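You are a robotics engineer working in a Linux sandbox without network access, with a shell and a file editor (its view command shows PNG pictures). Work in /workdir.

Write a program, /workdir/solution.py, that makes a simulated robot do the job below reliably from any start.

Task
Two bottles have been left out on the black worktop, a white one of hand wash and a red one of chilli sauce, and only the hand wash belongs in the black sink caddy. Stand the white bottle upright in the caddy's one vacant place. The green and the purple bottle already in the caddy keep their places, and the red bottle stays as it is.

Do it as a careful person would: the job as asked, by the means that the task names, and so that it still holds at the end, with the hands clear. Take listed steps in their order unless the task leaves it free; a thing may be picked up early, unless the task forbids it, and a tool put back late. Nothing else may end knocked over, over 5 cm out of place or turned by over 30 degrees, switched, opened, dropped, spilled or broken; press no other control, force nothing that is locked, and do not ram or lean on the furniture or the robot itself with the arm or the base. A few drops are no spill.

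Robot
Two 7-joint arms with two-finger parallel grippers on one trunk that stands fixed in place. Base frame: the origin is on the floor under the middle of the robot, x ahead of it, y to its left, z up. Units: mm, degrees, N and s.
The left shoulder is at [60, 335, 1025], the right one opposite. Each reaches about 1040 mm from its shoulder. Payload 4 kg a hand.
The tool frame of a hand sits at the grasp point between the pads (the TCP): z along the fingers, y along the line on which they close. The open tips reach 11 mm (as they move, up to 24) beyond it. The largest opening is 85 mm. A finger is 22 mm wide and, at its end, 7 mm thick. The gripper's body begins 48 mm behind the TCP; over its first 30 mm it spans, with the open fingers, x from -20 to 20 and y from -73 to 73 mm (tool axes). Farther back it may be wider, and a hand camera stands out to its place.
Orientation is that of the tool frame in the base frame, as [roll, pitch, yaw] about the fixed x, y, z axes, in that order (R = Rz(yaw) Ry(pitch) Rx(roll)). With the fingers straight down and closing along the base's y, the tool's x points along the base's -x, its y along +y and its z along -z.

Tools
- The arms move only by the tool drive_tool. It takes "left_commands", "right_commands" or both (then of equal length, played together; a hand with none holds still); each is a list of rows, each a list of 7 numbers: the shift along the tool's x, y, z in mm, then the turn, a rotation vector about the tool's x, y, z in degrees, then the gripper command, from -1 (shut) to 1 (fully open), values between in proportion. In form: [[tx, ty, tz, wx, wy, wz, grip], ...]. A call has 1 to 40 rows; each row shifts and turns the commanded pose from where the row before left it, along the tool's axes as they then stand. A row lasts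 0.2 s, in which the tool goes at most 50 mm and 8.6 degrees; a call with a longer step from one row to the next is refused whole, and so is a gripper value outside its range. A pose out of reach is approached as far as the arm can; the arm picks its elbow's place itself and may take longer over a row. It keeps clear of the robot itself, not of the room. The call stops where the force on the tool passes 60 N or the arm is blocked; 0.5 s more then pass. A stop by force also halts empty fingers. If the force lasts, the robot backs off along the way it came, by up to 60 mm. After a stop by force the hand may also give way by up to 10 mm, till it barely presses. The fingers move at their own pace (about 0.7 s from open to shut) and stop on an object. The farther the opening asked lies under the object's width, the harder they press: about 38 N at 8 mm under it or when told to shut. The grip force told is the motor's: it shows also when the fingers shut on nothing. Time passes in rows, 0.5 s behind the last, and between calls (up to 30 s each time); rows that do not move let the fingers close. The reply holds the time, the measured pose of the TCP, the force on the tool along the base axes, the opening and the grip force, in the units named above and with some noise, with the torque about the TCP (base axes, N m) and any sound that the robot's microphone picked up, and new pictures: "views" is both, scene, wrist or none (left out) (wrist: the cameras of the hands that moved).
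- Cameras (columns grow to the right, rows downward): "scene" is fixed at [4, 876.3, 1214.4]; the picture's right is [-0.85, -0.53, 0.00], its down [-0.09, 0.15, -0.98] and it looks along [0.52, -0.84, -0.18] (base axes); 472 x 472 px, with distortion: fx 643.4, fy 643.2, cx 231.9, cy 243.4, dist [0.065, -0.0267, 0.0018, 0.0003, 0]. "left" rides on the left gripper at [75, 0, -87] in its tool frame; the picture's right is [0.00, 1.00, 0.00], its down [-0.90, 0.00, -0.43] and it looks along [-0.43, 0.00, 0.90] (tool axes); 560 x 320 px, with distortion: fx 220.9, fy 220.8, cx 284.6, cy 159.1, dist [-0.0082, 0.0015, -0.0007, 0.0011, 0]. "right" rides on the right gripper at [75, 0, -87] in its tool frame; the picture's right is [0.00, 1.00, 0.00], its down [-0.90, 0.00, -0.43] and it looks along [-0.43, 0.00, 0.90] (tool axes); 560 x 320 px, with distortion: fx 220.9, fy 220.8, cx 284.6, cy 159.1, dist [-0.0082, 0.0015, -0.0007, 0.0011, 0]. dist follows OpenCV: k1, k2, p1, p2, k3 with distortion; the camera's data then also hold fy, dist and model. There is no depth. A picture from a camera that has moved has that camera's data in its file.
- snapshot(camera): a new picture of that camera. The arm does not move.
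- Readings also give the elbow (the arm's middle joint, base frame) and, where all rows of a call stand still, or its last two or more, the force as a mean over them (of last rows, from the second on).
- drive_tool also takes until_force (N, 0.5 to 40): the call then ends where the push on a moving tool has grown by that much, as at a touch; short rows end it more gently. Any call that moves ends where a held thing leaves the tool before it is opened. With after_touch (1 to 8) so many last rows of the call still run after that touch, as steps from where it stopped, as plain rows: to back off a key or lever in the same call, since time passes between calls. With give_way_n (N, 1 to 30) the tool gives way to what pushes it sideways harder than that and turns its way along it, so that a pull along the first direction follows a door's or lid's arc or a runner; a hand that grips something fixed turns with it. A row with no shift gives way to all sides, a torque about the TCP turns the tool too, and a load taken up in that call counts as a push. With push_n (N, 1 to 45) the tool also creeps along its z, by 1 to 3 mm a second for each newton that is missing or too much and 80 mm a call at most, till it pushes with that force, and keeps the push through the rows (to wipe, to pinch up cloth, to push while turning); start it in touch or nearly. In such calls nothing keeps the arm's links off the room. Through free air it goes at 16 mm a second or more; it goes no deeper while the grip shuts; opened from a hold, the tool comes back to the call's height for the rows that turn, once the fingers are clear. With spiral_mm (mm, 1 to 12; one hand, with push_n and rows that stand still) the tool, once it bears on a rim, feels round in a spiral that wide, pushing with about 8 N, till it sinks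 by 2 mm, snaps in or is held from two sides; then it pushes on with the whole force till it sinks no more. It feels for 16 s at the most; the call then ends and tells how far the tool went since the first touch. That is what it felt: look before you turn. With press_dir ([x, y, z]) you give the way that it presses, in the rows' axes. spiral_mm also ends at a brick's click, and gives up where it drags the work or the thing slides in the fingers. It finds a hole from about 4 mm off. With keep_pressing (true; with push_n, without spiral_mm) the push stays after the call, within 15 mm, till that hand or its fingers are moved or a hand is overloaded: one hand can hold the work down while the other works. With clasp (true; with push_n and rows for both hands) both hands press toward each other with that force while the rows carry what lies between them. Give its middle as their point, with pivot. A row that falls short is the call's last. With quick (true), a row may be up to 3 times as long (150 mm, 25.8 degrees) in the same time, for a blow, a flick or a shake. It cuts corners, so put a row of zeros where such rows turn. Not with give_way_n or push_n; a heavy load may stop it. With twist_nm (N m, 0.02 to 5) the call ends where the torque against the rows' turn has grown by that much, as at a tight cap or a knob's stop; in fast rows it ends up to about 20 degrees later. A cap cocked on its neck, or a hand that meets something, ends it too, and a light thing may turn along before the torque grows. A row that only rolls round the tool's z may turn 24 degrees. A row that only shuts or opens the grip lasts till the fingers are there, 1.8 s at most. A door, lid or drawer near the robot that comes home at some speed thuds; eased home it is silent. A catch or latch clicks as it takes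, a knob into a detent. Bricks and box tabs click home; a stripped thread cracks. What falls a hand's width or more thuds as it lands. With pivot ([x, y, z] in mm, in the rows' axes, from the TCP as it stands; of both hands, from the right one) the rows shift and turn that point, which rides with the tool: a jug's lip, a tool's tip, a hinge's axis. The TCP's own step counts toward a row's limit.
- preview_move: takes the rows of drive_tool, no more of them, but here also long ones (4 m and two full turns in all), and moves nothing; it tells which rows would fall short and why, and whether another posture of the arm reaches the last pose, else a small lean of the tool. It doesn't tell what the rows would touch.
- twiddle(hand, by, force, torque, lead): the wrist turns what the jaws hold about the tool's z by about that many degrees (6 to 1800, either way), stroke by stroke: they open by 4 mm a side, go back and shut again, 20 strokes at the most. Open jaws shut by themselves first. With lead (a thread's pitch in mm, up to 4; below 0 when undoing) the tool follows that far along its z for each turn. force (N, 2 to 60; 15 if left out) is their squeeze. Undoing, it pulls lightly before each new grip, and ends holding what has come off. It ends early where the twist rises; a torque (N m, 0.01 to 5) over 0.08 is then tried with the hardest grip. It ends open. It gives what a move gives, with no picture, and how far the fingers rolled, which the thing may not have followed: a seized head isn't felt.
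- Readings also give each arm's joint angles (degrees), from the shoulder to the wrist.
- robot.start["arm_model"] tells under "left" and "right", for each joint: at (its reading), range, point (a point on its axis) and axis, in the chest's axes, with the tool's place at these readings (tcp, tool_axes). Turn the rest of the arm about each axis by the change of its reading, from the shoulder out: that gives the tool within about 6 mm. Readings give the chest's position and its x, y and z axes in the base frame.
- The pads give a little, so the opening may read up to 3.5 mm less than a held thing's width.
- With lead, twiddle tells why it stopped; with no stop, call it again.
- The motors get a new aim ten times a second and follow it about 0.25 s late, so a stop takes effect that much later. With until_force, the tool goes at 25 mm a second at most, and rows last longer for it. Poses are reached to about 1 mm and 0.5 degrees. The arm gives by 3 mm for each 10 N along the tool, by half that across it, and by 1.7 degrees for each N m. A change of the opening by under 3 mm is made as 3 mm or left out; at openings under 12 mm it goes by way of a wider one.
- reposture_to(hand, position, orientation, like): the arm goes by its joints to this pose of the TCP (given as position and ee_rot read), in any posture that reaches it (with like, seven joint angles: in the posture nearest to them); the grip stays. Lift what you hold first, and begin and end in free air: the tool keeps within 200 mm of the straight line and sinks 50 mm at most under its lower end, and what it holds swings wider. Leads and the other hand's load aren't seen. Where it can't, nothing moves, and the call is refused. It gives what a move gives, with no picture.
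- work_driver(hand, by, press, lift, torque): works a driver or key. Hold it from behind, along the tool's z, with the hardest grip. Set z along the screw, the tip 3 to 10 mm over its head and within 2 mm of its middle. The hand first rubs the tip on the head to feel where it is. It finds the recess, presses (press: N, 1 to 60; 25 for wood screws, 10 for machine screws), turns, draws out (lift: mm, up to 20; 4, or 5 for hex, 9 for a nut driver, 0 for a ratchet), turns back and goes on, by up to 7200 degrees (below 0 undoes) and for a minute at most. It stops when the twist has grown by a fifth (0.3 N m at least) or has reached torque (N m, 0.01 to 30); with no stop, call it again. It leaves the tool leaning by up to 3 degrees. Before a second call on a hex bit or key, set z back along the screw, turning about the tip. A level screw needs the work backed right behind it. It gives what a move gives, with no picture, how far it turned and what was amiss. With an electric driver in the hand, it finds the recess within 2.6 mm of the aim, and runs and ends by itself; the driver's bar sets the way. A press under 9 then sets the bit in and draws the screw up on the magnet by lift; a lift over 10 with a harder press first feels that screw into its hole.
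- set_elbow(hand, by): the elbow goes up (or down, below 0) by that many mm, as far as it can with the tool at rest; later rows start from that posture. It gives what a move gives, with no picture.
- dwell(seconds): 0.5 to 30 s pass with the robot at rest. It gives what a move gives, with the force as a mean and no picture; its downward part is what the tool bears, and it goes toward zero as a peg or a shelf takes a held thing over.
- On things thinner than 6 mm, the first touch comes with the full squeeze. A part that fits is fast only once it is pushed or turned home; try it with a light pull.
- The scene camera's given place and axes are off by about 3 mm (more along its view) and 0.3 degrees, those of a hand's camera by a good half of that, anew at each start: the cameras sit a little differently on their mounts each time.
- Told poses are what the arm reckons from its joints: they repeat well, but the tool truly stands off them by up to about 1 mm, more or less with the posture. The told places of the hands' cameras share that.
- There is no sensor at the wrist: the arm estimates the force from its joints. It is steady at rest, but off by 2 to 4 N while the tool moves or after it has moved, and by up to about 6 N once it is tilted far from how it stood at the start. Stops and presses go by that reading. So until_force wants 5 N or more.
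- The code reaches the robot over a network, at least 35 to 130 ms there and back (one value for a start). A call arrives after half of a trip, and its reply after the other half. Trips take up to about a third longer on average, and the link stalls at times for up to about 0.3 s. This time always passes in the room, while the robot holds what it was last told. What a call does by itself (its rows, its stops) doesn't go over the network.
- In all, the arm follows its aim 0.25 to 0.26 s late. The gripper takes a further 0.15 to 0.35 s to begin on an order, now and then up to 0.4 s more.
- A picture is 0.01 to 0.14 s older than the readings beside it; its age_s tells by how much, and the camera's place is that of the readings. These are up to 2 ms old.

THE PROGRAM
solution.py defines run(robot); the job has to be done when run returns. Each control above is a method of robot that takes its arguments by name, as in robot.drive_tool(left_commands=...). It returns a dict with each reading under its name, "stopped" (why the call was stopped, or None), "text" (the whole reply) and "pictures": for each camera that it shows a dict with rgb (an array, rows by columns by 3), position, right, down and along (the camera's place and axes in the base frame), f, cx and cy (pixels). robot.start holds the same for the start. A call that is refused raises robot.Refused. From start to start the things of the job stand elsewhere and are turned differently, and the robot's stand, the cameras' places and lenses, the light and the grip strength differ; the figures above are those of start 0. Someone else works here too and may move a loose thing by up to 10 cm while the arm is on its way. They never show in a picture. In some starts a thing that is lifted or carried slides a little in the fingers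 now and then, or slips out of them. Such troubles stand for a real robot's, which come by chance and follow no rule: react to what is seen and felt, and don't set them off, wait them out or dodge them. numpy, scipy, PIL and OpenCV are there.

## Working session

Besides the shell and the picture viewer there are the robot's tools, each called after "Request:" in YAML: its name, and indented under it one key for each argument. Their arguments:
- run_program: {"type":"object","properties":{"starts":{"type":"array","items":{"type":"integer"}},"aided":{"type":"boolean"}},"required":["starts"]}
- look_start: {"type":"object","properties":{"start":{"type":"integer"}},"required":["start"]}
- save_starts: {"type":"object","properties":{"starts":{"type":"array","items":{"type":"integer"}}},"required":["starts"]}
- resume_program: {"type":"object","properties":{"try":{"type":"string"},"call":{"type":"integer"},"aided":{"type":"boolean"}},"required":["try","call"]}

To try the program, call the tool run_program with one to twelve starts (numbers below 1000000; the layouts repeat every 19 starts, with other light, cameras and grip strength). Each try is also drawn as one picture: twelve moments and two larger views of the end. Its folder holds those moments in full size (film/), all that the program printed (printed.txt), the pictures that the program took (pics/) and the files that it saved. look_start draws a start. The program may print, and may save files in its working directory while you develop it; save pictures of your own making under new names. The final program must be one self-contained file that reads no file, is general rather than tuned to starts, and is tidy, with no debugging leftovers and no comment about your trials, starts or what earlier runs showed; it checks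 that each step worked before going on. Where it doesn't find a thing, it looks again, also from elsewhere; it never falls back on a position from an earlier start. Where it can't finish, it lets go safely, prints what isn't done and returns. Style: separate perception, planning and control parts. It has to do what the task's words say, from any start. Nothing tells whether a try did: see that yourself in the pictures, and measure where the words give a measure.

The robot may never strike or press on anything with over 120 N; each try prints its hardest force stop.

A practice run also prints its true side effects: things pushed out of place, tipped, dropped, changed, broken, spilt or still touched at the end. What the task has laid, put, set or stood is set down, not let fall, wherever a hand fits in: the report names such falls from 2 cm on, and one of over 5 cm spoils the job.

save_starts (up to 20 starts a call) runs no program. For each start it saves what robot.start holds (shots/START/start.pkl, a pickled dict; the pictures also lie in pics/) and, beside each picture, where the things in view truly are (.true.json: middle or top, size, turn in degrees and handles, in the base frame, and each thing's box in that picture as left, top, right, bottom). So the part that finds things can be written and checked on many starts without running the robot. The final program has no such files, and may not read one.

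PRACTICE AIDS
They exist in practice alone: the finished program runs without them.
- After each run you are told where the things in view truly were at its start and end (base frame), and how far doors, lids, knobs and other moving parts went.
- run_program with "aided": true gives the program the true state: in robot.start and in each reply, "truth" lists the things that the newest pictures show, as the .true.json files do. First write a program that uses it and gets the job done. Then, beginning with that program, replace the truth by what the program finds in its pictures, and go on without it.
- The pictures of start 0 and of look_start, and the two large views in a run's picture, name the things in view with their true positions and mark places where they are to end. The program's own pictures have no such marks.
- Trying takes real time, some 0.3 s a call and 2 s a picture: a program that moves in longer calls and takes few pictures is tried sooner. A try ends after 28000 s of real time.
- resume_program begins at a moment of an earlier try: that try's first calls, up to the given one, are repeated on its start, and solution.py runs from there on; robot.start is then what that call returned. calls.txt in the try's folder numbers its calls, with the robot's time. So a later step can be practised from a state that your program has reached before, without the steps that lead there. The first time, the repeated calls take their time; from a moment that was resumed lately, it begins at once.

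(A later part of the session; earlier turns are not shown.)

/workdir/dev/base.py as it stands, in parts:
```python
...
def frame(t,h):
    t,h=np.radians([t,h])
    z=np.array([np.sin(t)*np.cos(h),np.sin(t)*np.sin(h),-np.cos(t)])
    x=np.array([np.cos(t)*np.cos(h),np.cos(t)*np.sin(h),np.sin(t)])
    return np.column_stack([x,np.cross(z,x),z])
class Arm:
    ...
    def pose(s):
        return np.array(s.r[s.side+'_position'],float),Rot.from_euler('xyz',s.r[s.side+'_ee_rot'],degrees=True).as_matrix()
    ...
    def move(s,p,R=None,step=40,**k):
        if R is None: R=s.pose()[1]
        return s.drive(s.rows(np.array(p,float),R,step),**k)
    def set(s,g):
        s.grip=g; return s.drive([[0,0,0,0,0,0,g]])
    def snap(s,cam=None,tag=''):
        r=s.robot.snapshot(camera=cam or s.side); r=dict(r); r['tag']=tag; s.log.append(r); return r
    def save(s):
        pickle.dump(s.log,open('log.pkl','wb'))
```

Request:
run_program:
  starts: [0,1,2,3,4,5,6,7]
  aided: true

```text
start 0: the program ran to its end; ended at 34 s after 41 calls; force stops 0; side effects: none; picture: runs/005_start0/film.png
truly, at the start (base frame, mm): hand wash bottle middle [776.0, 86.0, 905.0], turned -100.0 degrees; chilli sauce bottle cap middle [599.0, 159.0, 1000.0], turned to -0.0 degrees (shut 0.0, open 150.0); chilli sauce bottle middle [600.0, 158.0, 907.0], turned -90.0 degrees
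truly, at the end (base frame, mm): hand wash bottle middle [776.0, 86.0, 905.0], turned -100.0 degrees; chilli sauce bottle cap middle [599.0, 159.0, 1000.0], turned to -0.0 degrees (shut 0.0, open 150.0); chilli sauce bottle middle [600.0, 158.0, 907.0], turned -90.0 degrees; kitchen cleaner bottle middle [828.0, -165.0, 966.0], turned -160.0 degrees; dish soap bottle middle [914.0, -165.0, 956.0], turned -160.0 degrees; sink caddy middle [831.0, -175.0, 882.0], turned -90.0 degrees
truly, parts that move: chilli sauce bottle cap turns from 0 (shut) to 150 (open) degrees: -0 at the start, -0 to -0 on the way, -0 at the end; dish soap bottle pump slides from 0 (shut) to 16 (open) mm: -0 at the start, -0 to -0 on the way, -0 at the end
('survey', [776.0, 86.0, 905.0])
('hover', [776.0, 86.0, 905.0])
('pre', [776.0, 86.0, 905.0])
('at', [776.0, 86.0, 905.0])
(17.4, [775.9, 86.6, 987.9], 32.6, 37.1, -4.0, ([776.0, 86.0, 916.0], 0), None)
(18.7, [776.1, 84.9, 1010.2], 32.6, 38.2, -4.2, ([776.0, 85.0, 938.0], 0), None)
(20.3, [776.5, 86.6, 1060.7], 32.6, 38.5, -2.8, ([776.0, 86.0, 988.0], 0), None)
(22.4, [776.1, 85.7, 1129.8], 32.6, 37.8, -3.3, ([776.0, 85.0, 1058.0], 0), None)
(23.3, [776.2, 85.7, 1129.1], 32.6, 37.5, -2.9, ([776.0, 85.0, 1057.0], 0), None)
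(24.2, [775.5, 86.5, 1130.2], 32.6, 38.0, -4.1, ([776.0, 86.0, 1058.0], 0), None)
(26.5, [776.4, 86.1, 1059.8], 32.6, 37.5, -2.5, ([776.0, 86.0, 988.0], 0), None)
(28.5, [776.0, 85.9, 1000.0], 32.6, 37.6, -2.4, ([776.0, 85.0, 928.0], 0), None)
([776.2, 86.6, 977.3], "stopped in row 11 (left hand): the force on the tool changed by as much as was asked; the commanded pose now lies on the row's line, as far along as the tool got", [-0.8, 3.0, -0.8])

start 1: the program ran to its end; ended at 39 s after 41 calls; force stops 0; side effects: none; picture: runs/005_start1/film.png
truly, at the start (base frame, mm): hand wash bottle middle [670.0, -16.0, 905.0], turned -110.0 degrees; chilli sauce bottle cap middle [549.0, 8.0, 1000.0], turned to -0.0 degrees (shut 0.0, open 150.0); chilli sauce bottle middle [550.0, 7.0, 907.0], turned -90.0 degrees; kitchen cleaner bottle middle [778.0, -215.0, 966.0], turned -160.0 degrees; sink caddy middle [781.0, -225.0, 882.0], turned -90.0 degrees; dish soap bottle pump middle [857.0, -194.0, 1124.0], slid to -0.0 (shut 0.0, open 16.0); dish soap bottle middle [864.0, -215.0, 956.0], turned -160.0 degrees
truly, at the end (base frame, mm): hand wash bottle middle [669.0, -16.0, 905.0], turned -108.0 degrees; chilli sauce bottle cap middle [549.0, 8.0, 1000.0], turned to -0.0 degrees (shut 0.0, open 150.0); chilli sauce bottle middle [550.0, 7.0, 907.0], turned -90.0 degrees; dish soap bottle pump middle [857.0, -194.0, 1124.0], slid to -0.0 (shut 0.0, open 16.0); kitchen cleaner bottle middle [778.0, -215.0, 966.0], turned -160.0 degrees; dish soap bottle middle [864.0, -215.0, 956.0], turned -160.0 degrees; sink caddy middle [781.0, -225.0, 882.0], turned -90.0 degrees
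truly, parts that move: chilli sauce bottle cap turns from 0 (shut) to 150 (open) degrees: -0 at the start, -0 to -0 on the way, -0 at the end; dish soap bottle pump slides from 0 (shut) to 16 (open) mm: -0 at the start, -0 to -0 on the way, -0 at the end
('survey', [670.0, -16.0, 905.0])
('hover', [670.0, -16.0, 905.0])
('pre', [670.0, -16.0, 905.0])
('at', [670.0, -16.0, 905.0])
(20.2, [669.4, -16.2, 986.8], 33.2, 43.5, -4.6, ([669.0, -16.0, 914.0], 0), None)
(21.7, [670.0, -15.7, 1011.0], 33.2, 43.1, -5.3, ([669.0, -16.0, 938.0], 0), None)
(23.8, [670.1, -16.5, 1059.8], 33.2, 42.7, -5.8, ([669.0, -16.0, 986.0], 0), None)
(26.3, [670.5, -16.5, 1129.7], 33.2, 43.2, -4.2, ([670.0, -16.0, 1056.0], 0), None)
(27.5, [670.0, -15.6, 1129.9], 33.2, 42.5, -5.0, ([669.0, -16.0, 1057.0], 0), None)
(28.6, [669.4, -16.5, 1129.9], 33.2, 43.0, -4.9, ([669.0, -16.0, 1057.0], 0), None)
(30.9, [670.8, -16.3, 1061.0], 33.2, 42.9, -5.4, ([670.0, -16.0, 988.0], 0), None)
(33.3, [669.4, -15.7, 998.8], 33.2, 42.8, -3.9, ([668.0, -15.0, 924.0], 0), None)
([670.3, -15.9, 979.7], "stopped in row 10 (left hand): the force on the tool changed by as much as was asked; the commanded pose now lies on the row's line, as far along as the tool got", [1.1, -6.0, -3.3])

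start 2: the program ran to its end; ended at 38 s after 41 calls; force stops 0; side effects: none; picture: runs/005_start2/film.png
truly, at the start (base frame, mm): hand wash bottle middle [735.0, 44.0, 905.0], turned 118.0 degrees; chilli sauce bottle cap middle [549.0, 181.0, 1000.0], turned to -0.0 degrees (shut 0.0, open 150.0); chilli sauce bottle middle [550.0, 180.0, 907.0], turned -90.0 degrees; kitchen cleaner bottle middle [778.0, -165.0, 966.0], turned -160.0 degrees; sink caddy middle [781.0, -175.0, 882.0], turned -90.0 degrees; dish soap bottle pump middle [857.0, -144.0, 1124.0], slid to -0.0 (shut 0.0, open 16.0)
truly, at the end (base frame, mm): hand wash bottle middle [734.0, 42.0, 905.0], turned 118.0 degrees; dish soap bottle pump middle [857.0, -144.0, 1124.0], slid to -0.0 (shut 0.0, open 16.0); chilli sauce bottle cap middle [549.0, 181.0, 1000.0], turned to -0.0 degrees (shut 0.0, open 150.0); kitchen cleaner bottle middle [778.0, -165.0, 966.0], turned -160.0 degrees; dish soap bottle middle [864.0, -165.0, 956.0], turned -160.0 degrees; chilli sauce bottle middle [550.0, 180.0, 907.0], turned -90.0 degrees; sink caddy middle [781.0, -175.0, 882.0], turned -90.0 degrees
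truly, parts that move: chilli sauce bottle cap turns from 0 (shut) to 150 (open) degrees: -0 at the start, -0 to -0 on the way, -0 at the end; dish soap bottle pump slides from 0 (shut) to 16 (open) mm: -0 at the start, -0 to -0 on the way, -0 at the end; sink tap lever turns from 0 (shut) to 50 (open) degrees: 0 at the start, 0 to 0 on the way, 0 at the end
('survey', [735.0, 44.0, 905.0])
('hover', [735.0, 44.0, 905.0])
('pre', [735.0, 44.0, 905.0])
('at', [735.0, 44.0, 905.0])
(19.4, [735.3, 43.3, 988.1], 32.7, 26.8, -2.0, ([736.0, 43.0, 916.0], 1), None)
(20.9, [734.9, 44.3, 1010.3], 32.7, 26.5, -1.7, ([735.0, 44.0, 937.0], 1), None)
(22.8, [735.3, 44.9, 1059.6], 32.7, 27.0, -2.5, ([736.0, 44.0, 987.0], 1), None)
(25.4, [735.4, 44.0, 1129.9], 32.7, 27.2, -1.9, ([736.0, 44.0, 1057.0], 1), None)
(26.5, [735.3, 44.1, 1129.7], 32.7, 26.4, -1.8, ([736.0, 44.0, 1057.0], 1), None)
(27.6, [734.8, 43.8, 1129.9], 32.7, 27.0, -1.5, ([735.0, 43.0, 1057.0], 0), None)
(29.9, [735.2, 44.2, 1059.9], 32.7, 26.9, -0.4, ([736.0, 44.0, 987.0], 0), None)
(32.2, [734.6, 43.7, 1000.3], 32.7, 26.9, -1.3, ([735.0, 43.0, 928.0], 0), None)
([734.3, 42.9, 978.0], "stopped in row 11 (left hand): the force on the tool changed by as much as was asked; the commanded pose now lies on the row's line, as far along as the tool got", [1.0, 2.3, -0.4])

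start 3: the program ran to its end; ended at 36 s after 41 calls; force stops 0; side effects: none; picture: runs/005_start3/film.png
truly, at the start (base frame, mm): hand wash bottle middle [710.0, -42.0, 905.0], turned -101.0 degrees; chilli sauce bottle cap middle [599.0, 86.0, 1000.0], turned to -0.0 degrees (shut 0.0, open 150.0); chilli sauce bottle middle [600.0, 85.0, 907.0], turned -90.0 degrees; kitchen cleaner bottle middle [828.0, -215.0, 966.0], turned -160.0 degrees; sink caddy middle [831.0, -225.0, 882.0], turned -90.0 degrees
truly, at the end (base frame, mm): hand wash bottle middle [710.0, -43.0, 905.0], turned -101.0 degrees; chilli sauce bottle cap middle [599.0, 86.0, 1000.0], turned to -0.0 degrees (shut 0.0, open 150.0); dish soap bottle pump middle [907.0, -194.0, 1124.0], slid to -0.0 (shut 0.0, open 16.0); kitchen cleaner bottle middle [828.0, -215.0, 966.0], turned -160.0 degrees; chilli sauce bottle middle [600.0, 85.0, 907.0], turned -90.0 degrees; dish soap bottle middle [914.0, -215.0, 956.0], turned -160.0 degrees; sink caddy middle [831.0, -225.0, 882.0], turned -90.0 degrees
truly, parts that move: chilli sauce bottle cap turns from 0 (shut) to 150 (open) degrees: -0 at the start, -0 to -0 on the way, -0 at the end; dish soap bottle pump slides from 0 (shut) to 16 (open) mm: -0 at the start, -0 to -0 on the way, -0 at the end
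('survey', [710.0, -42.0, 905.0])
('hover', [710.0, -42.0, 905.0])
('pre', [710.0, -42.0, 905.0])
('at', [710.0, -42.0, 905.0])
(18.3, [709.8, -42.1, 989.1], 32.8, 29.5, 3.4, ([710.0, -42.0, 905.0], 0), None)
(20.4, [710.4, -42.6, 1009.1], 32.8, 29.5, -1.7, ([711.0, -43.0, 925.0], 0), None)
(22.5, [709.5, -41.5, 1059.9], 32.8, 29.8, -2.5, ([709.0, -42.0, 972.0], 0), None)
(25.0, [709.5, -41.6, 1130.6], 32.8, 29.5, -1.3, ([709.0, -42.0, 1043.0], 0), None)
(26.0, [709.6, -41.6, 1129.2], 32.8, 30.2, -1.3, ([709.0, -42.0, 1041.0], 0), None)
(27.0, [711.1, -42.6, 1129.8], 32.8, 29.4, -1.2, ([711.0, -43.0, 1042.0], 0), None)
(29.2, [709.0, -42.0, 1060.7], 32.8, 29.7, -1.1, ([709.0, -42.0, 973.0], 0), None)
(31.5, [710.2, -41.2, 999.9], 32.8, 29.7, -0.8, ([710.0, -42.0, 912.0], 0), None)
([710.0, -42.3, 992.8], "stopped in row 6 (left hand): the force on the tool changed by as much as was asked; the commanded pose now lies on the row's line, as far along as the tool got", [-0.1, -2.5, 0.1])

start 4: the program ran to its end; ended at 35 s after 41 calls; force stops 0; side effects: none; picture: runs/005_start4/film.png
truly, at the start (base frame, mm): hand wash bottle middle [768.0, -1.0, 905.0], turned 80.0 degrees; chilli sauce bottle cap middle [599.0, 74.0, 1000.0], turned to -0.0 degrees (shut 0.0, open 150.0); chilli sauce bottle middle [600.0, 73.0, 907.0], turned -90.0 degrees; kitchen cleaner bottle middle [828.0, -215.0, 966.0], turned -160.0 degrees; sink caddy middle [831.0, -225.0, 882.0], turned -90.0 degrees; dish soap bottle pump middle [907.0, -194.0, 1124.0], slid to -0.0 (shut 0.0, open 16.0)
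truly, at the end (base frame, mm): hand wash bottle middle [768.0, -1.0, 905.0], turned 80.0 degrees; chilli sauce bottle cap middle [599.0, 74.0, 1000.0], turned to -0.0 degrees (shut 0.0, open 150.0); dish soap bottle pump middle [907.0, -194.0, 1124.0], slid to -0.0 (shut 0.0, open 16.0); kitchen cleaner bottle middle [828.0, -215.0, 966.0], turned -160.0 degrees; chilli sauce bottle middle [600.0, 73.0, 907.0], turned -90.0 degrees; dish soap bottle middle [914.0, -215.0, 956.0], turned -160.0 degrees; sink caddy middle [831.0, -225.0, 882.0], turned -90.0 degrees
truly, parts that move: chilli sauce bottle cap turns from 0 (shut) to 150 (open) degrees: -0 at the start, -0 to -0 on the way, -0 at the end; dish soap bottle pump slides from 0 (shut) to 16 (open) mm: -0 at the start, -0 to -0 on the way, -0 at the end
('survey', [768.0, -1.0, 905.0])
('hover', [768.0, -1.0, 905.0])
('pre', [768.0, -1.0, 905.0])
('at', [768.0, -1.0, 905.0])
(17.5, [767.6, -0.7, 987.2], 32.8, 35.8, -3.5, ([768.0, -1.0, 914.0], 0), None)
(18.9, [768.5, -1.5, 1011.6], 32.8, 35.3, -3.4, ([768.0, -2.0, 939.0], 0), None)
(20.5, [767.6, -1.1, 1059.5], 32.8, 36.1, -3.3, ([767.0, -1.0, 986.0], 0), None)
(22.9, [768.6, -1.5, 1130.0], 32.8, 36.0, -3.8, ([768.0, -2.0, 1057.0], 0), None)
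(23.8, [767.6, -1.0, 1129.9], 32.8, 35.9, -4.4, ([767.0, -1.0, 1057.0], 0), None)
(24.6, [767.6, -1.0, 1130.0], 32.8, 36.2, -4.4, ([767.0, -1.0, 1057.0], 0), None)
(27.1, [767.9, -1.0, 1059.9], 32.8, 35.1, -3.8, ([768.0, -1.0, 987.0], 0), None)
(29.0, [768.4, -1.0, 999.8], 32.8, 36.0, -2.9, ([768.0, -1.0, 927.0], 0), None)
([768.5, -1.5, 978.1], "stopped in row 11 (left hand): the force on the tool changed by as much as was asked; the commanded pose now lies on the row's line, as far along as the tool got", [1.6, 2.9, -1.0])

start 5: the program ran to its end; ended at 34 s after 41 calls; force stops 0; side effects: none; picture: runs/005_start5/film.png
truly, at the start (base frame, mm): hand wash bottle middle [618.0, 5.0, 905.0], turned 42.0 degrees; chilli sauce bottle cap middle [544.0, 220.0, 1000.0], turned to -0.0 degrees (shut 0.0, open 150.0); chilli sauce bottle middle [545.0, 219.0, 907.0], turned -90.0 degrees; kitchen cleaner bottle middle [728.0, -165.0, 966.0], turned -160.0 degrees; sink caddy middle [731.0, -175.0, 882.0], turned -90.0 degrees; dish soap bottle pump middle [807.0, -144.0, 1124.0], slid to -0.0 (shut 0.0, open 16.0); dish soap bottle middle [814.0, -165.0, 956.0], turned -160.0 degrees
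truly, at the end (base frame, mm): hand wash bottle middle [619.0, 4.0, 905.0], turned 42.0 degrees; dish soap bottle pump middle [807.0, -144.0, 1124.0], slid to -0.0 (shut 0.0, open 16.0); chilli sauce bottle cap middle [544.0, 220.0, 1000.0], turned to -0.0 degrees (shut 0.0, open 150.0); kitchen cleaner bottle middle [728.0, -165.0, 966.0], turned -160.0 degrees; dish soap bottle middle [814.0, -165.0, 956.0], turned -160.0 degrees; chilli sauce bottle middle [545.0, 219.0, 907.0], turned -90.0 degrees; sink caddy middle [731.0, -175.0, 882.0], turned -90.0 degrees
truly, parts that move: chilli sauce bottle cap turns from 0 (shut) to 150 (open) degrees: -0 at the start, -0 to -0 on the way, -0 at the end; dish soap bottle pump slides from 0 (shut) to 16 (open) mm: -0 at the start, -0 to -0 on the way, -0 at the end
('survey', [618.0, 5.0, 905.0])
('hover', [618.0, 5.0, 905.0])
('pre', [618.0, 5.0, 905.0])
('at', [618.0, 5.0, 905.0])
(17.1, [617.7, 5.2, 987.5], 32.8, 24.4, -2.6, ([618.0, 4.0, 915.0], 0), None)
(18.3, [618.6, 4.3, 1010.5], 32.8, 24.6, -1.9, ([619.0, 3.0, 938.0], 1), None)
(20.0, [617.7, 4.3, 1060.0], 32.8, 24.7, -1.4, ([618.0, 3.0, 988.0], 0), None)
(22.2, [618.6, 5.3, 1129.7], 32.8, 24.8, -2.0, ([619.0, 4.0, 1057.0], 0), None)
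(23.1, [617.9, 4.6, 1130.0], 32.8, 25.2, -1.8, ([619.0, 3.0, 1058.0], 0), None)
(23.9, [618.0, 4.6, 1129.8], 32.8, 24.9, -1.8, ([619.0, 3.0, 1058.0], 0), None)
(26.0, [618.6, 5.2, 1060.1], 32.8, 24.6, -1.0, ([619.0, 4.0, 988.0], 1), None)
(28.0, [617.8, 5.0, 1000.4], 32.8, 25.0, -2.1, ([618.0, 3.0, 928.0], 1), None)
([618.3, 4.9, 977.6], "stopped in row 10 (left hand): the force on the tool changed by as much as was asked; the commanded pose now lies on the row's line, as far along as the tool got", [3.0, 1.7, -0.6])

start 6: the program ran to its end; ended at 33 s after 41 calls; force stops 0; side effects: none; picture: runs/005_start6/film.png
truly, at the start (base frame, mm): hand wash bottle middle [679.0, -47.0, 905.0], turned 102.0 degrees; chilli sauce bottle cap middle [583.0, 170.0, 1000.0], turned to -0.0 degrees (shut 0.0, open 150.0); chilli sauce bottle middle [584.0, 169.0, 907.0], turned -90.0 degrees; kitchen cleaner bottle middle [728.0, -215.0, 966.0], turned -160.0 degrees; dish soap bottle pump middle [807.0, -194.0, 1124.0], slid to -0.0 (shut 0.0, open 16.0); sink caddy middle [731.0, -225.0, 882.0], turned -90.0 degrees; dish soap bottle middle [814.0, -215.0, 956.0], turned -160.0 degrees
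truly, at the end (base frame, mm): hand wash bottle middle [679.0, -46.0, 905.0], turned 101.0 degrees; dish soap bottle pump middle [807.0, -194.0, 1124.0], slid to -0.0 (shut 0.0, open 16.0); kitchen cleaner bottle middle [728.0, -215.0, 966.0], turned -160.0 degrees; chilli sauce bottle cap middle [583.0, 170.0, 1000.0], turned to -0.0 degrees (shut 0.0, open 150.0); dish soap bottle middle [814.0, -215.0, 956.0], turned -160.0 degrees; sink caddy middle [731.0, -225.0, 882.0], turned -90.0 degrees; chilli sauce bottle middle [584.0, 169.0, 907.0], turned -90.0 degrees
truly, parts that move: chilli sauce bottle cap turns from 0 (shut) to 150 (open) degrees: -0 at the start, -0 to -0 on the way, -0 at the end; dish soap bottle pump slides from 0 (shut) to 16 (open) mm: -0 at the start, -0 to -0 on the way, -0 at the end; sink tap lever turns from 0 (shut) to 50 (open) degrees: 0 at the start, 0 to 0 on the way, 0 at the end
('survey', [679.0, -47.0, 905.0])
('hover', [679.0, -47.0, 905.0])
('pre', [679.0, -47.0, 905.0])
('at', [679.0, -47.0, 905.0])
(17.2, [678.6, -47.4, 987.5], 32.7, 29.3, -2.8, ([679.0, -47.0, 915.0], 0), None)
(18.5, [679.9, -46.4, 1010.6], 32.7, 30.0, -4.3, ([680.0, -46.0, 938.0], 0), None)
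(20.1, [679.1, -47.0, 1060.4], 32.7, 30.0, -3.4, ([679.0, -47.0, 987.0], 0), None)
(22.2, [679.4, -47.3, 1129.7], 32.7, 29.4, -4.6, ([679.0, -47.0, 1057.0], 0), None)
(23.0, [679.3, -47.5, 1129.4], 32.7, 29.8, -4.3, ([679.0, -47.0, 1057.0], 0), None)
(23.8, [678.5, -46.8, 1129.9], 32.7, 30.0, -4.2, ([679.0, -46.0, 1057.0], 0), None)
(25.9, [678.9, -46.8, 1060.4], 32.7, 29.6, -3.3, ([679.0, -46.0, 988.0], 0), None)
(27.9, [678.9, -46.8, 999.8], 32.7, 30.0, -2.7, ([679.0, -46.0, 927.0], 0), None)
([678.6, -46.9, 977.7], "stopped in row 10 (left hand): the force on the tool changed by as much as was asked; the commanded pose now lies on the row's line, as far along as the tool got", [-0.4, 1.4, -0.3])

start 7: the program ran to its end; ended at 36 s after 41 calls; force stops 0; side effects: none; picture: runs/005_start7/film.png
truly, at the start (base frame, mm): hand wash bottle middle [747.0, 43.0, 905.0], turned -76.0 degrees; chilli sauce bottle cap middle [730.0, 220.0, 1000.0], turned to -0.0 degrees (shut 0.0, open 150.0); chilli sauce bottle middle [731.0, 219.0, 907.0], turned -90.0 degrees
truly, at the end (base frame, mm): hand wash bottle middle [747.0, 43.0, 905.0], turned -76.0 degrees; chilli sauce bottle cap middle [730.0, 220.0, 1000.0], turned to -0.0 degrees (shut 0.0, open 150.0); dish soap bottle pump middle [907.0, -144.0, 1124.0], slid to -0.0 (shut 0.0, open 16.0); kitchen cleaner bottle middle [828.0, -165.0, 966.0], turned -160.0 degrees; chilli sauce bottle middle [731.0, 219.0, 907.0], turned -90.0 degrees; dish soap bottle middle [914.0, -165.0, 956.0], turned -160.0 degrees; sink caddy middle [831.0, -175.0, 882.0], turned -90.0 degrees
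truly, parts that move: chilli sauce bottle cap turns from 0 (shut) to 150 (open) degrees: -0 at the start, -0 to -0 on the way, -0 at the end; dish soap bottle pump slides from 0 (shut) to 16 (open) mm: -0 at the start, -0 to -0 on the way, -0 at the end
('survey', [747.0, 43.0, 905.0])
('hover', [747.0, 43.0, 905.0])
('pre', [747.0, 43.0, 905.0])
('at', [747.0, 43.0, 905.0])
(18.8, [746.5, 43.6, 988.7], 33.2, 31.6, -2.6, ([746.0, 44.0, 915.0], 1), None)
(20.9, [747.8, 42.8, 1009.0], 33.2, 32.2, -3.1, ([747.0, 43.0, 935.0], 0), None)
(22.8, [746.7, 43.1, 1060.4], 33.2, 31.6, -3.2, ([746.0, 43.0, 987.0], 1), None)
(24.9, [747.0, 43.1, 1129.3], 33.2, 31.7, -3.3, ([747.0, 43.0, 1056.0], 0), None)
(25.8, [747.1, 43.0, 1130.3], 33.2, 31.7, -3.4, ([747.0, 43.0, 1057.0], 0), None)
(26.7, [747.0, 43.0, 1130.0], 33.2, 32.0, -3.3, ([747.0, 43.0, 1056.0], 0), None)
(28.8, [746.7, 43.4, 1059.8], 33.2, 32.2, -1.9, ([746.0, 43.0, 986.0], 1), None)
(30.7, [747.3, 42.3, 1000.6], 33.2, 32.0, -1.7, ([747.0, 42.0, 927.0], 1), None)
([747.1, 42.5, 978.5], "stopped in row 11 (left hand): the force on the tool changed by as much as was asked; the commanded pose now lies on the row's line, as far along as the tool got", [-0.6, 0.7, -1.1])
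```

```bash
cd /workdir; cat dev/base.py > solution.py; cat >> solution.py <<'E'
def truth(r,name='hand wash bottle'):
    for t in r['truth']:
        if t['name']==name and 'centre' in t: return t
def run(robot):
    import io,contextlib
    L=Arm(robot,'left')
    out=[]
    def note(r):
        t=truth(r); p=np.array(r['left_position'])
        out.append((r['time'],r['left_position'][2],r['left_finger_gap'],r['left_ft_force'][2],t and ((np.array(t['centre'])+[0,0,85]-p).round().tolist(),t['tilt']),(r['stopped'] or '')[:60]))
    with contextlib.redirect_stdout(io.StringIO()) as buf:
        p,R=L.pose()
        L.move([p[0],p[1],1220])
        L.move([470,130,1220],frame(0,-90))
        L.move([500,100,1220],frame(20,0))
        L.move([600,30,1220],frame(45,-20))
        r=L.snap(tag='survey'); W=truth(r)['centre']; out.append(('survey',W))
        P=np.array(truth(r,'kitchen cleaner bottle')['centre'])
        L.move([P[0]-90,P[1]+30,1170],frame(45,-25)); L.snap(tag='caddy')
        L.move([P[0]-120,P[1]+10,1080],frame(45,-20)); L.snap(tag='caddy2')
        L.move([W[0]-40,W[1],1120],frame(45,-20)); r=L.snap(tag='hover'); W=truth(r)['centre']; out.append(('hover',W))
        L.move([W[0],W[1],1035],frame(45,-20)); r=L.snap(tag='pre'); W=truth(r)['centre']; out.append(('pre',W))
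        L.move([W[0],W[1],971],frame(45,-20),step=15); r=L.snap(tag='at'); out.append(('at',truth(r)['centre']))
        note(L.set(-1))
        S=P[:2]+[-78,-5]
        for q in ([*W[:2],990],[*W[:2],1050],[*W[:2],1135],[S[0]-20,S[1]+100,1135],[S[0]-8,S[1],1135],[S[0]-3,S[1],1060],[*S,1005]):
            r=L.move(q,frame(45,-25),step=15); L.snap(tag='held'); note(r)
            if r['left_finger_gap']<10: L.snap('scene'); break
        else:
            r=L.move([*S,960],step=3,until_force=5); note(r)
            L.set(0.4); L.snap(tag='released')
            p,R=L.pose()
            L.move(p+[-15,5,60]); L.snap(tag='after')
            L.move(p+[-60,20,130]); L.snap(tag='after')
    open('notes.txt','w').write('\n'.join(map(str,out))+'\n')
    open('moves.txt','w').write(buf.getvalue())
    L.save()
E
```

```text
(no output)
```

Request:
run_program:
  starts: [1,3,8,9,10,11,12,13,14,15,17,18]
  aided: true

```text
start 1: the program ran to its end; ended at 25 s after 21 calls; force stops 0; side effects: none; picture: runs/006_start1/film.png
truly, at the start (base frame, mm): hand wash bottle middle [670.0, -16.0, 905.0], turned -110.0 degrees; chilli sauce bottle cap middle [549.0, 8.0, 1000.0], turned to -0.0 degrees (shut 0.0, open 150.0); chilli sauce bottle middle [550.0, 7.0, 907.0], turned -90.0 degrees; kitchen cleaner bottle middle [778.0, -215.0, 966.0], turned -160.0 degrees; sink caddy middle [781.0, -225.0, 882.0], turned -90.0 degrees; dish soap bottle pump middle [857.0, -194.0, 1124.0], slid to -0.0 (shut 0.0, open 16.0); dish soap bottle middle [864.0, -215.0, 956.0], turned -160.0 degrees
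truly, at the end (base frame, mm): hand wash bottle middle [668.0, -15.0, 905.0], turned -109.0 degrees; chilli sauce bottle cap middle [549.0, 8.0, 1000.0], turned to -0.0 degrees (shut 0.0, open 150.0); chilli sauce bottle middle [550.0, 7.0, 907.0], turned -90.0 degrees; kitchen cleaner bottle middle [778.0, -215.0, 966.0], turned -160.0 degrees; dish soap bottle pump middle [857.0, -194.0, 1124.0], slid to -0.0 (shut 0.0, open 16.0); sink caddy middle [781.0, -225.0, 882.0], turned -90.0 degrees; dish soap bottle middle [864.0, -215.0, 956.0], turned -160.0 degrees
truly, parts that move: chilli sauce bottle cap turns from 0 (shut) to 150 (open) degrees: -0 at the start, -0 to -0 on the way, -0 at the end; dish soap bottle pump slides from 0 (shut) to 16 (open) mm: -0 at the start, -0 to -0 on the way, -0 at the end

start 3: the program ran to its end; ended at 40 s after 37 calls; force stops 0; side effects: none; picture: runs/006_start3/film.png
truly, at the start (base frame, mm): hand wash bottle middle [710.0, -42.0, 905.0], turned -101.0 degrees; chilli sauce bottle cap middle [599.0, 86.0, 1000.0], turned to -0.0 degrees (shut 0.0, open 150.0); chilli sauce bottle middle [600.0, 85.0, 907.0], turned -90.0 degrees; kitchen cleaner bottle middle [828.0, -215.0, 966.0], turned -160.0 degrees; sink caddy middle [831.0, -225.0, 882.0], turned -90.0 degrees
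truly, at the end (base frame, mm): hand wash bottle middle [748.0, -219.0, 909.0], turned -106.0 degrees; kitchen cleaner bottle middle [828.0, -215.0, 966.0], turned -160.0 degrees; dish soap bottle pump middle [907.0, -194.0, 1124.0], slid to -0.0 (shut 0.0, open 16.0); sink caddy middle [831.0, -225.0, 882.0], turned -90.0 degrees; dish soap bottle middle [914.0, -215.0, 956.0], turned -160.0 degrees; chilli sauce bottle cap middle [599.0, 86.0, 1000.0], turned to -0.0 degrees (shut 0.0, open 150.0); chilli sauce bottle middle [600.0, 85.0, 907.0], turned -90.0 degrees
truly, parts that move: chilli sauce bottle cap turns from 0 (shut) to 150 (open) degrees: -0 at the start, -0 to -0 on the way, -0 at the end; dish soap bottle pump slides from 0 (shut) to 16 (open) mm: -0 at the start, -0 to -0 on the way, -0 at the end; sink tap lever turns from 0 (shut) to 50 (open) degrees: 0 at the start, 0 to 0 on the way, 0 at the end

start 8: the program ran to its end; ended at 39 s after 37 calls; force stops 0; side effects: none; picture: runs/006_start8/film.png
truly, at the start (base frame, mm): hand wash bottle middle [707.0, 13.0, 905.0], turned 90.0 degrees; chilli sauce bottle cap middle [609.0, 220.0, 1000.0], turned to -0.0 degrees (shut 0.0, open 150.0); chilli sauce bottle middle [610.0, 219.0, 907.0], turned -90.0 degrees; kitchen cleaner bottle middle [728.0, -165.0, 966.0], turned -160.0 degrees
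truly, at the end (base frame, mm): hand wash bottle middle [649.0, -170.0, 909.0], turned 85.0 degrees; kitchen cleaner bottle middle [728.0, -165.0, 966.0], turned -160.0 degrees; dish soap bottle pump middle [807.0, -144.0, 1124.0], slid to -0.0 (shut 0.0, open 16.0); sink caddy middle [731.0, -175.0, 882.0], turned -90.0 degrees; dish soap bottle middle [814.0, -165.0, 956.0], turned -160.0 degrees; chilli sauce bottle cap middle [609.0, 220.0, 1000.0], turned to -0.0 degrees (shut 0.0, open 150.0); chilli sauce bottle middle [610.0, 219.0, 907.0], turned -90.0 degrees
truly, parts that move: chilli sauce bottle cap turns from 0 (shut) to 150 (open) degrees: -0 at the start, -0 to -0 on the way, -0 at the end; dish soap bottle pump slides from 0 (shut) to 16 (open) mm: -0 at the start, -0 to -0 on the way, -0 at the end; sink tap lever turns from 0 (shut) to 50 (open) degrees: 0 at the start, 0 to 0 on the way, 0 at the end

start 9: the program ran to its end; ended at 40 s after 37 calls; force stops 0; side effects: none; picture: runs/006_start9/film.png
truly, at the start (base frame, mm): hand wash bottle middle [683.0, 40.0, 905.0], turned 171.0 degrees; sink caddy top [731.0, -175.0, 824.0], turned -90.0 degrees; chilli sauce bottle cap middle [594.0, 220.0, 1000.0], turned to -0.0 degrees (shut 0.0, open 150.0); chilli sauce bottle middle [595.0, 219.0, 907.0], turned -90.0 degrees; kitchen cleaner bottle middle [728.0, -165.0, 966.0], turned -160.0 degrees; dish soap bottle pump middle [807.0, -144.0, 1124.0], slid to -0.0 (shut 0.0, open 16.0); sink caddy middle [731.0, -175.0, 882.0], turned -90.0 degrees
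truly, at the end (base frame, mm): hand wash bottle middle [651.0, -164.0, 909.0], turned 164.0 degrees; dish soap bottle pump middle [807.0, -144.0, 1124.0], slid to -0.0 (shut 0.0, open 16.0); kitchen cleaner bottle middle [728.0, -165.0, 966.0], turned -160.0 degrees; dish soap bottle middle [814.0, -165.0, 956.0], turned -160.0 degrees; sink caddy middle [731.0, -175.0, 882.0], turned -90.0 degrees; chilli sauce bottle cap middle [594.0, 220.0, 1000.0], turned to -0.0 degrees (shut 0.0, open 150.0); chilli sauce bottle middle [595.0, 219.0, 907.0], turned -90.0 degrees
truly, parts that move: chilli sauce bottle cap turns from 0 (shut) to 150 (open) degrees: -0 at the start, -0 to -0 on the way, -0 at the end; dish soap bottle pump slides from 0 (shut) to 16 (open) mm: -0 at the start, -0 to -0 on the way, -0 at the end; sink tap lever turns from 0 (shut) to 50 (open) degrees: 0 at the start, 0 to 0 on the way, 0 at the end

start 10: the program ran to its end; ended at 41 s after 37 calls; force stops 0; side effects: none; picture: runs/006_start10/film.png
truly, at the start (base frame, mm): hand wash bottle middle [576.0, -24.0, 905.0], turned 73.0 degrees; chilli sauce bottle cap middle [556.0, 220.0, 1000.0], turned to -0.0 degrees (shut 0.0, open 150.0); chilli sauce bottle middle [557.0, 219.0, 907.0], turned -90.0 degrees; kitchen cleaner bottle middle [728.0, -165.0, 966.0], turned -160.0 degrees; sink caddy middle [731.0, -175.0, 882.0], turned -90.0 degrees; dish soap bottle pump middle [807.0, -144.0, 1124.0], slid to -0.0 (shut 0.0, open 16.0); dish soap bottle middle [814.0, -165.0, 956.0], turned -160.0 degrees
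truly, at the end (base frame, mm): hand wash bottle middle [649.0, -171.0, 909.0], turned 72.0 degrees; kitchen cleaner bottle middle [728.0, -165.0, 966.0], turned -160.0 degrees; dish soap bottle pump middle [807.0, -144.0, 1124.0], slid to -0.0 (shut 0.0, open 16.0); sink caddy middle [731.0, -175.0, 882.0], turned -90.0 degrees; dish soap bottle middle [814.0, -165.0, 956.0], turned -160.0 degrees; chilli sauce bottle cap middle [556.0, 220.0, 1000.0], turned to -0.0 degrees (shut 0.0, open 150.0); chilli sauce bottle middle [557.0, 219.0, 907.0], turned -90.0 degrees
truly, parts that move: chilli sauce bottle cap turns from 0 (shut) to 150 (open) degrees: -0 at the start, -0 to -0 on the way, -0 at the end; dish soap bottle pump slides from 0 (shut) to 16 (open) mm: -0 at the start, -0 to -0 on the way, -0 at the end; sink tap lever turns from 0 (shut) to 50 (open) degrees: 0 at the start, 0 to 0 on the way, 0 at the end

start 11: the program ran to its end; ended at 27 s after 25 calls; force stops 0; side effects: none; picture: runs/006_start11/film.png
truly, at the start (base frame, mm): hand wash bottle middle [528.0, 71.0, 905.0], turned 140.0 degrees; chilli sauce bottle cap middle [486.0, 170.0, 1000.0], turned to -0.0 degrees (shut 0.0, open 150.0); chilli sauce bottle middle [487.0, 169.0, 907.0], turned -90.0 degrees; kitchen cleaner bottle middle [778.0, -215.0, 966.0], turned -160.0 degrees; sink caddy middle [781.0, -225.0, 882.0], turned -90.0 degrees; dish soap bottle pump middle [857.0, -194.0, 1124.0], slid to -0.0 (shut 0.0, open 16.0); dish soap bottle middle [864.0, -215.0, 956.0], turned -160.0 degrees
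truly, at the end (base frame, mm): hand wash bottle middle [605.0, -29.0, 906.0], turned 127.0 degrees; dish soap bottle pump middle [857.0, -194.0, 1124.0], slid to -0.0 (shut 0.0, open 16.0); kitchen cleaner bottle middle [778.0, -215.0, 966.0], turned -160.0 degrees; chilli sauce bottle cap middle [486.0, 170.0, 1000.0], turned to -0.0 degrees (shut 0.0, open 150.0); sink caddy middle [781.0, -225.0, 882.0], turned -90.0 degrees; dish soap bottle middle [864.0, -215.0, 956.0], turned -160.0 degrees; chilli sauce bottle middle [487.0, 169.0, 907.0], turned -90.0 degrees
truly, parts that move: chilli sauce bottle cap turns from 0 (shut) to 150 (open) degrees: -0 at the start, -0 to -0 on the way, -0 at the end; dish soap bottle pump slides from 0 (shut) to 16 (open) mm: -0 at the start, -0 to -0 on the way, -0 at the end

start 12: the program ran to its end; ended at 41 s after 37 calls; force stops 0; side effects: none; picture: runs/006_start12/film.png
truly, at the start (base frame, mm): hand wash bottle middle [670.0, 46.0, 905.0], turned 84.0 degrees; sink caddy top [781.0, -175.0, 824.0], turned -90.0 degrees; chilli sauce bottle cap middle [589.0, 220.0, 1000.0], turned to -0.0 degrees (shut 0.0, open 150.0); chilli sauce bottle middle [590.0, 219.0, 907.0], turned -90.0 degrees; kitchen cleaner bottle middle [778.0, -165.0, 966.0], turned -160.0 degrees; dish soap bottle pump middle [857.0, -144.0, 1124.0], slid to -0.0 (shut 0.0, open 16.0)
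truly, at the end (base frame, mm): hand wash bottle middle [701.0, -170.0, 909.0], turned 79.0 degrees; kitchen cleaner bottle middle [778.0, -165.0, 966.0], turned -160.0 degrees; dish soap bottle pump middle [857.0, -144.0, 1124.0], slid to -0.0 (shut 0.0, open 16.0); sink caddy middle [781.0, -175.0, 882.0], turned -90.0 degrees; dish soap bottle middle [864.0, -165.0, 956.0], turned -160.0 degrees; chilli sauce bottle cap middle [589.0, 220.0, 1000.0], turned to -0.0 degrees (shut 0.0, open 150.0); chilli sauce bottle middle [590.0, 219.0, 907.0], turned -90.0 degrees
truly, parts that move: chilli sauce bottle cap turns from 0 (shut) to 150 (open) degrees: -0 at the start, -0 to -0 on the way, -0 at the end; dish soap bottle pump slides from 0 (shut) to 16 (open) mm: -0 at the start, -0 to -0 on the way, -0 at the end; sink tap lever turns from 0 (shut) to 50 (open) degrees: 0 at the start, 0 to 0 on the way, 0 at the end

start 13: the program ran to its end; ended at 38 s after 37 calls; force stops 0; side effects: none; picture: runs/006_start13/film.png
truly, at the start (base frame, mm): hand wash bottle middle [718.0, -1.0, 905.0], turned -83.0 degrees; chilli sauce bottle cap middle [599.0, 70.0, 1000.0], turned to -0.0 degrees (shut 0.0, open 150.0); chilli sauce bottle middle [600.0, 69.0, 907.0], turned -90.0 degrees
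truly, at the end (base frame, mm): hand wash bottle middle [750.0, -170.0, 909.0], turned -89.0 degrees; kitchen cleaner bottle middle [828.0, -165.0, 966.0], turned -160.0 degrees; dish soap bottle pump middle [907.0, -144.0, 1124.0], slid to -0.0 (shut 0.0, open 16.0); chilli sauce bottle cap middle [599.0, 70.0, 1000.0], turned to -0.0 degrees (shut 0.0, open 150.0); sink caddy middle [831.0, -175.0, 882.0], turned -90.0 degrees; dish soap bottle middle [914.0, -165.0, 956.0], turned -160.0 degrees; chilli sauce bottle middle [600.0, 69.0, 907.0], turned -90.0 degrees
truly, parts that move: chilli sauce bottle cap turns from 0 (shut) to 150 (open) degrees: -0 at the start, -0 to -0 on the way, -0 at the end; dish soap bottle pump slides from 0 (shut) to 16 (open) mm: -0 at the start, -0 to -0 on the way, -0 at the end; sink tap lever turns from 0 (shut) to 50 (open) degrees: 0 at the start, 0 to 0 on the way, 0 at the end

start 14: the program ran to its end; ended at 24 s after 23 calls; force stops 0; side effects: none; picture: runs/006_start14/film.png
truly, at the start (base frame, mm): hand wash bottle middle [587.0, 81.0, 905.0], turned -4.0 degrees; chilli sauce bottle cap middle [443.0, 220.0, 1000.0], turned to -0.0 degrees (shut 0.0, open 150.0); chilli sauce bottle middle [444.0, 219.0, 907.0], turned -90.0 degrees; kitchen cleaner bottle middle [728.0, -165.0, 966.0], turned -160.0 degrees; sink caddy middle [731.0, -175.0, 882.0], turned -90.0 degrees; dish soap bottle pump middle [807.0, -144.0, 1124.0], slid to -0.0 (shut 0.0, open 16.0); dish soap bottle middle [814.0, -165.0, 956.0], turned -160.0 degrees
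truly, at the end (base frame, mm): hand wash bottle middle [593.0, 80.0, 906.0], turned -16.0 degrees; chilli sauce bottle cap middle [443.0, 220.0, 1000.0], turned to -0.0 degrees (shut 0.0, open 150.0); chilli sauce bottle middle [444.0, 219.0, 907.0], turned -90.0 degrees; dish soap bottle pump middle [807.0, -144.0, 1124.0], slid to -0.0 (shut 0.0, open 16.0); kitchen cleaner bottle middle [728.0, -165.0, 966.0], turned -160.0 degrees; sink caddy middle [731.0, -175.0, 882.0], turned -90.0 degrees; dish soap bottle middle [814.0, -165.0, 956.0], turned -160.0 degrees
truly, parts that move: chilli sauce bottle cap turns from 0 (shut) to 150 (open) degrees: -0 at the start, -0 to -0 on the way, -0 at the end; dish soap bottle pump slides from 0 (shut) to 16 (open) mm: -0 at the start, -0 to -0 on the way, -0 at the end

start 15: the program ran to its end; ended at 38 s after 37 calls; force stops 0; side effects: none; picture: runs/006_start15/film.png
truly, at the start (base frame, mm): hand wash bottle middle [632.0, 35.0, 905.0], turned 77.0 degrees; chilli sauce bottle cap middle [545.0, 220.0, 1000.0], turned to -0.0 degrees (shut 0.0, open 150.0); chilli sauce bottle middle [546.0, 219.0, 907.0], turned -90.0 degrees; kitchen cleaner bottle middle [728.0, -165.0, 966.0], turned -160.0 degrees
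truly, at the end (base frame, mm): hand wash bottle middle [650.0, -170.0, 909.0], turned 72.0 degrees; kitchen cleaner bottle middle [728.0, -165.0, 966.0], turned -160.0 degrees; dish soap bottle pump middle [807.0, -144.0, 1124.0], slid to -0.0 (shut 0.0, open 16.0); sink caddy middle [731.0, -175.0, 882.0], turned -90.0 degrees; dish soap bottle middle [814.0, -165.0, 956.0], turned -160.0 degrees; chilli sauce bottle cap middle [545.0, 220.0, 1000.0], turned to -0.0 degrees (shut 0.0, open 150.0); chilli sauce bottle middle [546.0, 219.0, 907.0], turned -90.0 degrees
truly, parts that move: chilli sauce bottle cap turns from 0 (shut) to 150 (open) degrees: -0 at the start, -0 to -0 on the way, -0 at the end; dish soap bottle pump slides from 0 (shut) to 16 (open) mm: -0 at the start, -0 to -0 on the way, -0 at the end; sink tap lever turns from 0 (shut) to 50 (open) degrees: 0 at the start, 0 to 0 on the way, 0 at the end

start 17: the program ran to its end; ended at 38 s after 37 calls; force stops 0; side effects: none; picture: runs/006_start17/film.png
truly, at the start (base frame, mm): hand wash bottle middle [559.0, -28.0, 905.0], turned 1.0 degrees; sink caddy top [731.0, -225.0, 824.0], turned -90.0 degrees; chilli sauce bottle cap middle [499.0, 50.0, 1000.0], turned to -0.0 degrees (shut 0.0, open 150.0); chilli sauce bottle middle [500.0, 49.0, 907.0], turned -90.0 degrees; kitchen cleaner bottle middle [728.0, -215.0, 966.0], turned -160.0 degrees; dish soap bottle pump middle [807.0, -194.0, 1124.0], slid to -0.0 (shut 0.0, open 16.0)
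truly, at the end (base frame, mm): hand wash bottle middle [650.0, -221.0, 909.0], turned 1.0 degrees; kitchen cleaner bottle middle [728.0, -215.0, 966.0], turned -160.0 degrees; dish soap bottle pump middle [807.0, -194.0, 1124.0], slid to -0.0 (shut 0.0, open 16.0); sink caddy middle [731.0, -225.0, 882.0], turned -90.0 degrees; dish soap bottle middle [814.0, -215.0, 956.0], turned -160.0 degrees; chilli sauce bottle cap middle [499.0, 50.0, 1000.0], turned to -0.0 degrees (shut 0.0, open 150.0); chilli sauce bottle middle [500.0, 49.0, 907.0], turned -90.0 degrees
truly, parts that move: chilli sauce bottle cap turns from 0 (shut) to 150 (open) degrees: -0 at the start, -0 to -0 on the way, -0 at the end; dish soap bottle pump slides from 0 (shut) to 16 (open) mm: -0 at the start, -0 to -0 on the way, -0 at the end; sink tap lever turns from 0 (shut) to 50 (open) degrees: 0 at the start, 0 to 0 on the way, 0 at the end

start 18: the program ran to its end; ended at 14 s after 19 calls; force stops 0; side effects: none; picture: runs/006_start18/film.png
truly, at the start (base frame, mm): hand wash bottle middle [662.0, 64.0, 905.0], turned -162.0 degrees; kitchen cleaner bottle middle [728.0, -165.0, 966.0], turned -160.0 degrees
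truly, at the end (base frame, mm): hand wash bottle middle [662.0, 64.0, 905.0], turned -162.0 degrees; chilli sauce bottle cap middle [629.0, 220.0, 1000.0], turned to -0.0 degrees (shut 0.0, open 150.0); chilli sauce bottle middle [630.0, 219.0, 907.0], turned -90.0 degrees; kitchen cleaner bottle middle [728.0, -165.0, 966.0], turned -160.0 degrees
truly, parts that move: chilli sauce bottle cap turns from 0 (shut) to 150 (open) degrees: -0 at the start, -0 to -0 on the way, -0 at the end
```

```bash
cd /workdir; for s in 1 3 9 11 14 18; do echo == $s; cat runs/006_start$s/notes.txt; done; cat runs/006_start18/moves.txt | cut -c1-330 | head -8; grep -h "" runs/006_start{8,10,12,13,15,17}/notes.txt | grep -v -e survey -e hover -e pre -e "'at'" | awk 'NR%9==8'
```

```text
== 1
('survey', [670.0, -16.0, 905.0])
('hover', [670.0, -16.0, 905.0])
('pre', [670.0, -16.0, 905.0])
('at', [670.0, -16.0, 905.0])
(22.0, 971.2, 32.8, -0.1, ([0.0, -0.0, 19.0], 0), '')
(23.1, 991.4, 33.2, -1.4, ([-1.0, 2.0, -1.0], 1), '')
(24.7, 1046.7, 0.0, -1.5, ([-2.0, 1.0, -57.0], 0), 'stopped in row 4 (left hand): the held thing left the tool; ')
== 3
('survey', [710.0, -42.0, 905.0])
('hover', [710.0, -42.0, 905.0])
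('pre', [710.0, -42.0, 905.0])
('at', [710.0, -42.0, 905.0])
(20.1, 971.6, 32.8, 1.3, ([0.0, 0.0, 18.0], 0), '')
(21.1, 989.1, 32.8, -1.0, ([0.0, -1.0, 19.0], 0), '')
(23.0, 1049.8, 32.8, -1.6, ([0.0, 0.0, 18.0], 0), '')
(24.9, 1135.8, 32.8, -1.4, ([-1.0, 0.0, 11.0], 1), '')
(27.0, 1135.2, 32.8, -1.2, ([-0.0, -0.0, 12.0], 0), '')
(29.7, 1132.9, 32.8, -1.9, ([-1.0, 0.0, 11.0], 1), '')
(31.4, 1060.4, 32.8, -1.5, ([-1.0, -0.0, 12.0], 1), '')
(33.0, 1006.3, 32.8, -2.3, ([-1.0, 0.0, 12.0], 0), '')
(35.9, 982.5, 32.8, -1.1, ([-1.0, -0.0, 12.0], 0), 'stopped in row 11 (left hand): the force on the tool changed')
== 9
('survey', [683.0, 40.0, 905.0])
('hover', [683.0, 40.0, 905.0])
('pre', [683.0, 40.0, 905.0])
('at', [683.0, 40.0, 905.0])
(20.9, 972.4, 32.8, 0.7, ([0.0, 1.0, 18.0], 0), '')
(21.9, 989.0, 32.8, -2.7, ([-0.0, 1.0, 16.0], 1), '')
(23.6, 1051.0, 33.1, -5.7, ([-1.0, 3.0, -1.0], 1), '')
(25.5, 1134.8, 33.1, -2.8, ([-1.0, 3.0, -1.0], 1), '')
(28.0, 1134.3, 33.1, -2.3, ([-1.0, 4.0, -1.0], 2), '')
(30.1, 1135.4, 33.1, -2.5, ([0.0, 3.0, -1.0], 1), '')
(32.1, 1059.5, 33.1, -5.1, ([-0.0, 3.0, -2.0], 1), '')
(33.6, 1005.8, 33.1, -4.6, ([-0.0, 3.0, -2.0], 1), '')
(35.6, 995.5, 33.1, -3.1, ([-0.0, 2.0, -2.0], 1), 'stopped in row 6 (left hand): the force on the tool changed ')
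== 11
('survey', [528.0, 71.0, 905.0])
('hover', [528.0, 71.0, 905.0])
('pre', [528.0, 71.0, 905.0])
('at', [528.0, 71.0, 905.0])
(19.1, 970.8, 32.9, -0.4, ([-0.0, 0.0, 19.0], 0), '')
(20.1, 990.2, 32.9, -4.3, ([-0.0, -0.0, 19.0], 0), '')
(21.6, 1050.0, 32.9, -3.0, ([-1.0, 0.0, 18.0], 0), '')
(23.5, 1134.6, 32.6, -4.3, ([-1.0, 1.0, 15.0], 0), '')
(26.4, 1134.2, 0.0, -0.5, ([-16.0, 15.0, -143.0], 4), 'stopped in row 11 (left hand): the held thing left the tool;')
== 14
('survey', [587.0, 81.0, 905.0])
('hover', [587.0, 81.0, 905.0])
('pre', [587.0, 81.0, 905.0])
('at', [587.0, 81.0, 905.0])
(20.2, 971.4, 32.8, 1.9, ([-0.0, 0.0, 19.0], 0), '')
(21.2, 989.5, 32.8, -2.5, ([-0.0, 0.0, 18.0], 1), '')
(22.9, 1049.9, 32.8, -4.1, ([0.0, -0.0, 19.0], 0), '')
(24.2, 1093.3, 0.0, 0.8, ([-8.0, 3.0, -101.0], 6), 'stopped in row 4 (left hand): the held thing left the tool; ')
== 18
('survey', [662.0, 64.0, 905.0])
('hover', [662.0, 64.0, 905.0])
('pre', [662.0, 64.0, 905.0])
('at', [662.0, 64.0, 905.0])
(13.1, 1209.0, 0.0, 1.1, ([263.0, -286.0, -219.0], 0), '')
(13.9, 1207.0, 0.0, 0.2, ([261.0, -285.0, -217.0], 0), '')
1.3 left [331.3, 549.8, 1219.9] [179.9, 0.1, -180.0] F [-0.4, -0.9, 1.8] gap 85.2 0.1 q [-28.9, 6.1, 12.3, 68.1, -1.3, 105.9, -139.2] el [96.9, 356.9, 1443.2] None
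5.4 left [394.8, 357.1, 1218.7] [179.9, 0.2, -138.9] F [1.1, -0.2, 0.1] gap 85.2 0.1 q [55.4, 30.2, 113.7, 71.7, -31.3, 117.5, -175.3] el [194.9, 160.0, 1384.9] None
6.1 left [394.8, 357.0, 1218.2] [-180.0, 0.1, -138.3] F [0.6, -0.4, -0.4] gap 85.2 0.1 q [55.3, 30.4, 113.8, 71.8, -31.4, 117.5, -175.7] el [196.0, 159.0, 1385.0] None
6.9 left [395.0, 356.1, 1217.2] [-179.4, 0.5, -138.4] F [0.3, -0.6, 0.9] gap 85.2 0.0 q [56.1, 30.3, 114.6, 72.5, -31.8, 116.9, -175.6] el [192.9, 158.0, 1384.9] None
7.7 left [395.6, 355.6, 1216.2] [-179.4, 0.5, -137.8] F [0.8, -0.3, 2.1] gap 85.2 0.0 q [55.7, 31.0, 115.3, 72.7, -32.4, 117.3, -175.4] el [196.9, 154.9, 1382.0] None
8.5 left [396.1, 353.6, 1215.1] [-179.1, 0.4, -137.5] F [1.5, -0.5, 0.4] gap 85.2 0.1 q [55.9, 31.1, 115.5, 73.0, -32.8, 117.2, -175.8] el [197.0, 153.9, 1381.9] None
9.3 left [396.5, 352.5, 1213.6] [-179.1, 0.4, -136.9] F [0.7, 0.0, 0.7] gap 85.2 0.1 q [55.5, 32.0, 116.4, 73.3, -33.6, 117.7, -175.4] el [201.1, 149.9, 1379.0] None
10.1 left [397.9, 352.1, 1211.9] [-178.6, 0.3, -137.0] F [1.4, -0.9, 1.2] gap 85.2 0.0 q [55.5, 31.9, 116.2, 73.7, -33.9, 117.3, -175.4] el [201.0, 150.9, 1378.9] None
(31.3, 1006.1, 32.8, -2.4, ([-0.0, -1.0, 18.0], 0), '')
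(32.7, 1006.1, 32.9, -2.3, ([-0.0, 0.0, 18.0], 0), '')
(33.0, 1005.4, 32.9, -2.3, ([0.0, -0.0, 18.0], 0), '')
(30.7, 1005.2, 32.4, 0.0, ([0.0, 0.0, 19.0], 0), '')
(30.9, 1004.8, 32.6, -3.3, ([0.0, 0.0, 19.0], 1), '')
(31.0, 1003.8, 32.7, -2.5, ([0.0, -1.0, 14.0], 0), '')
```

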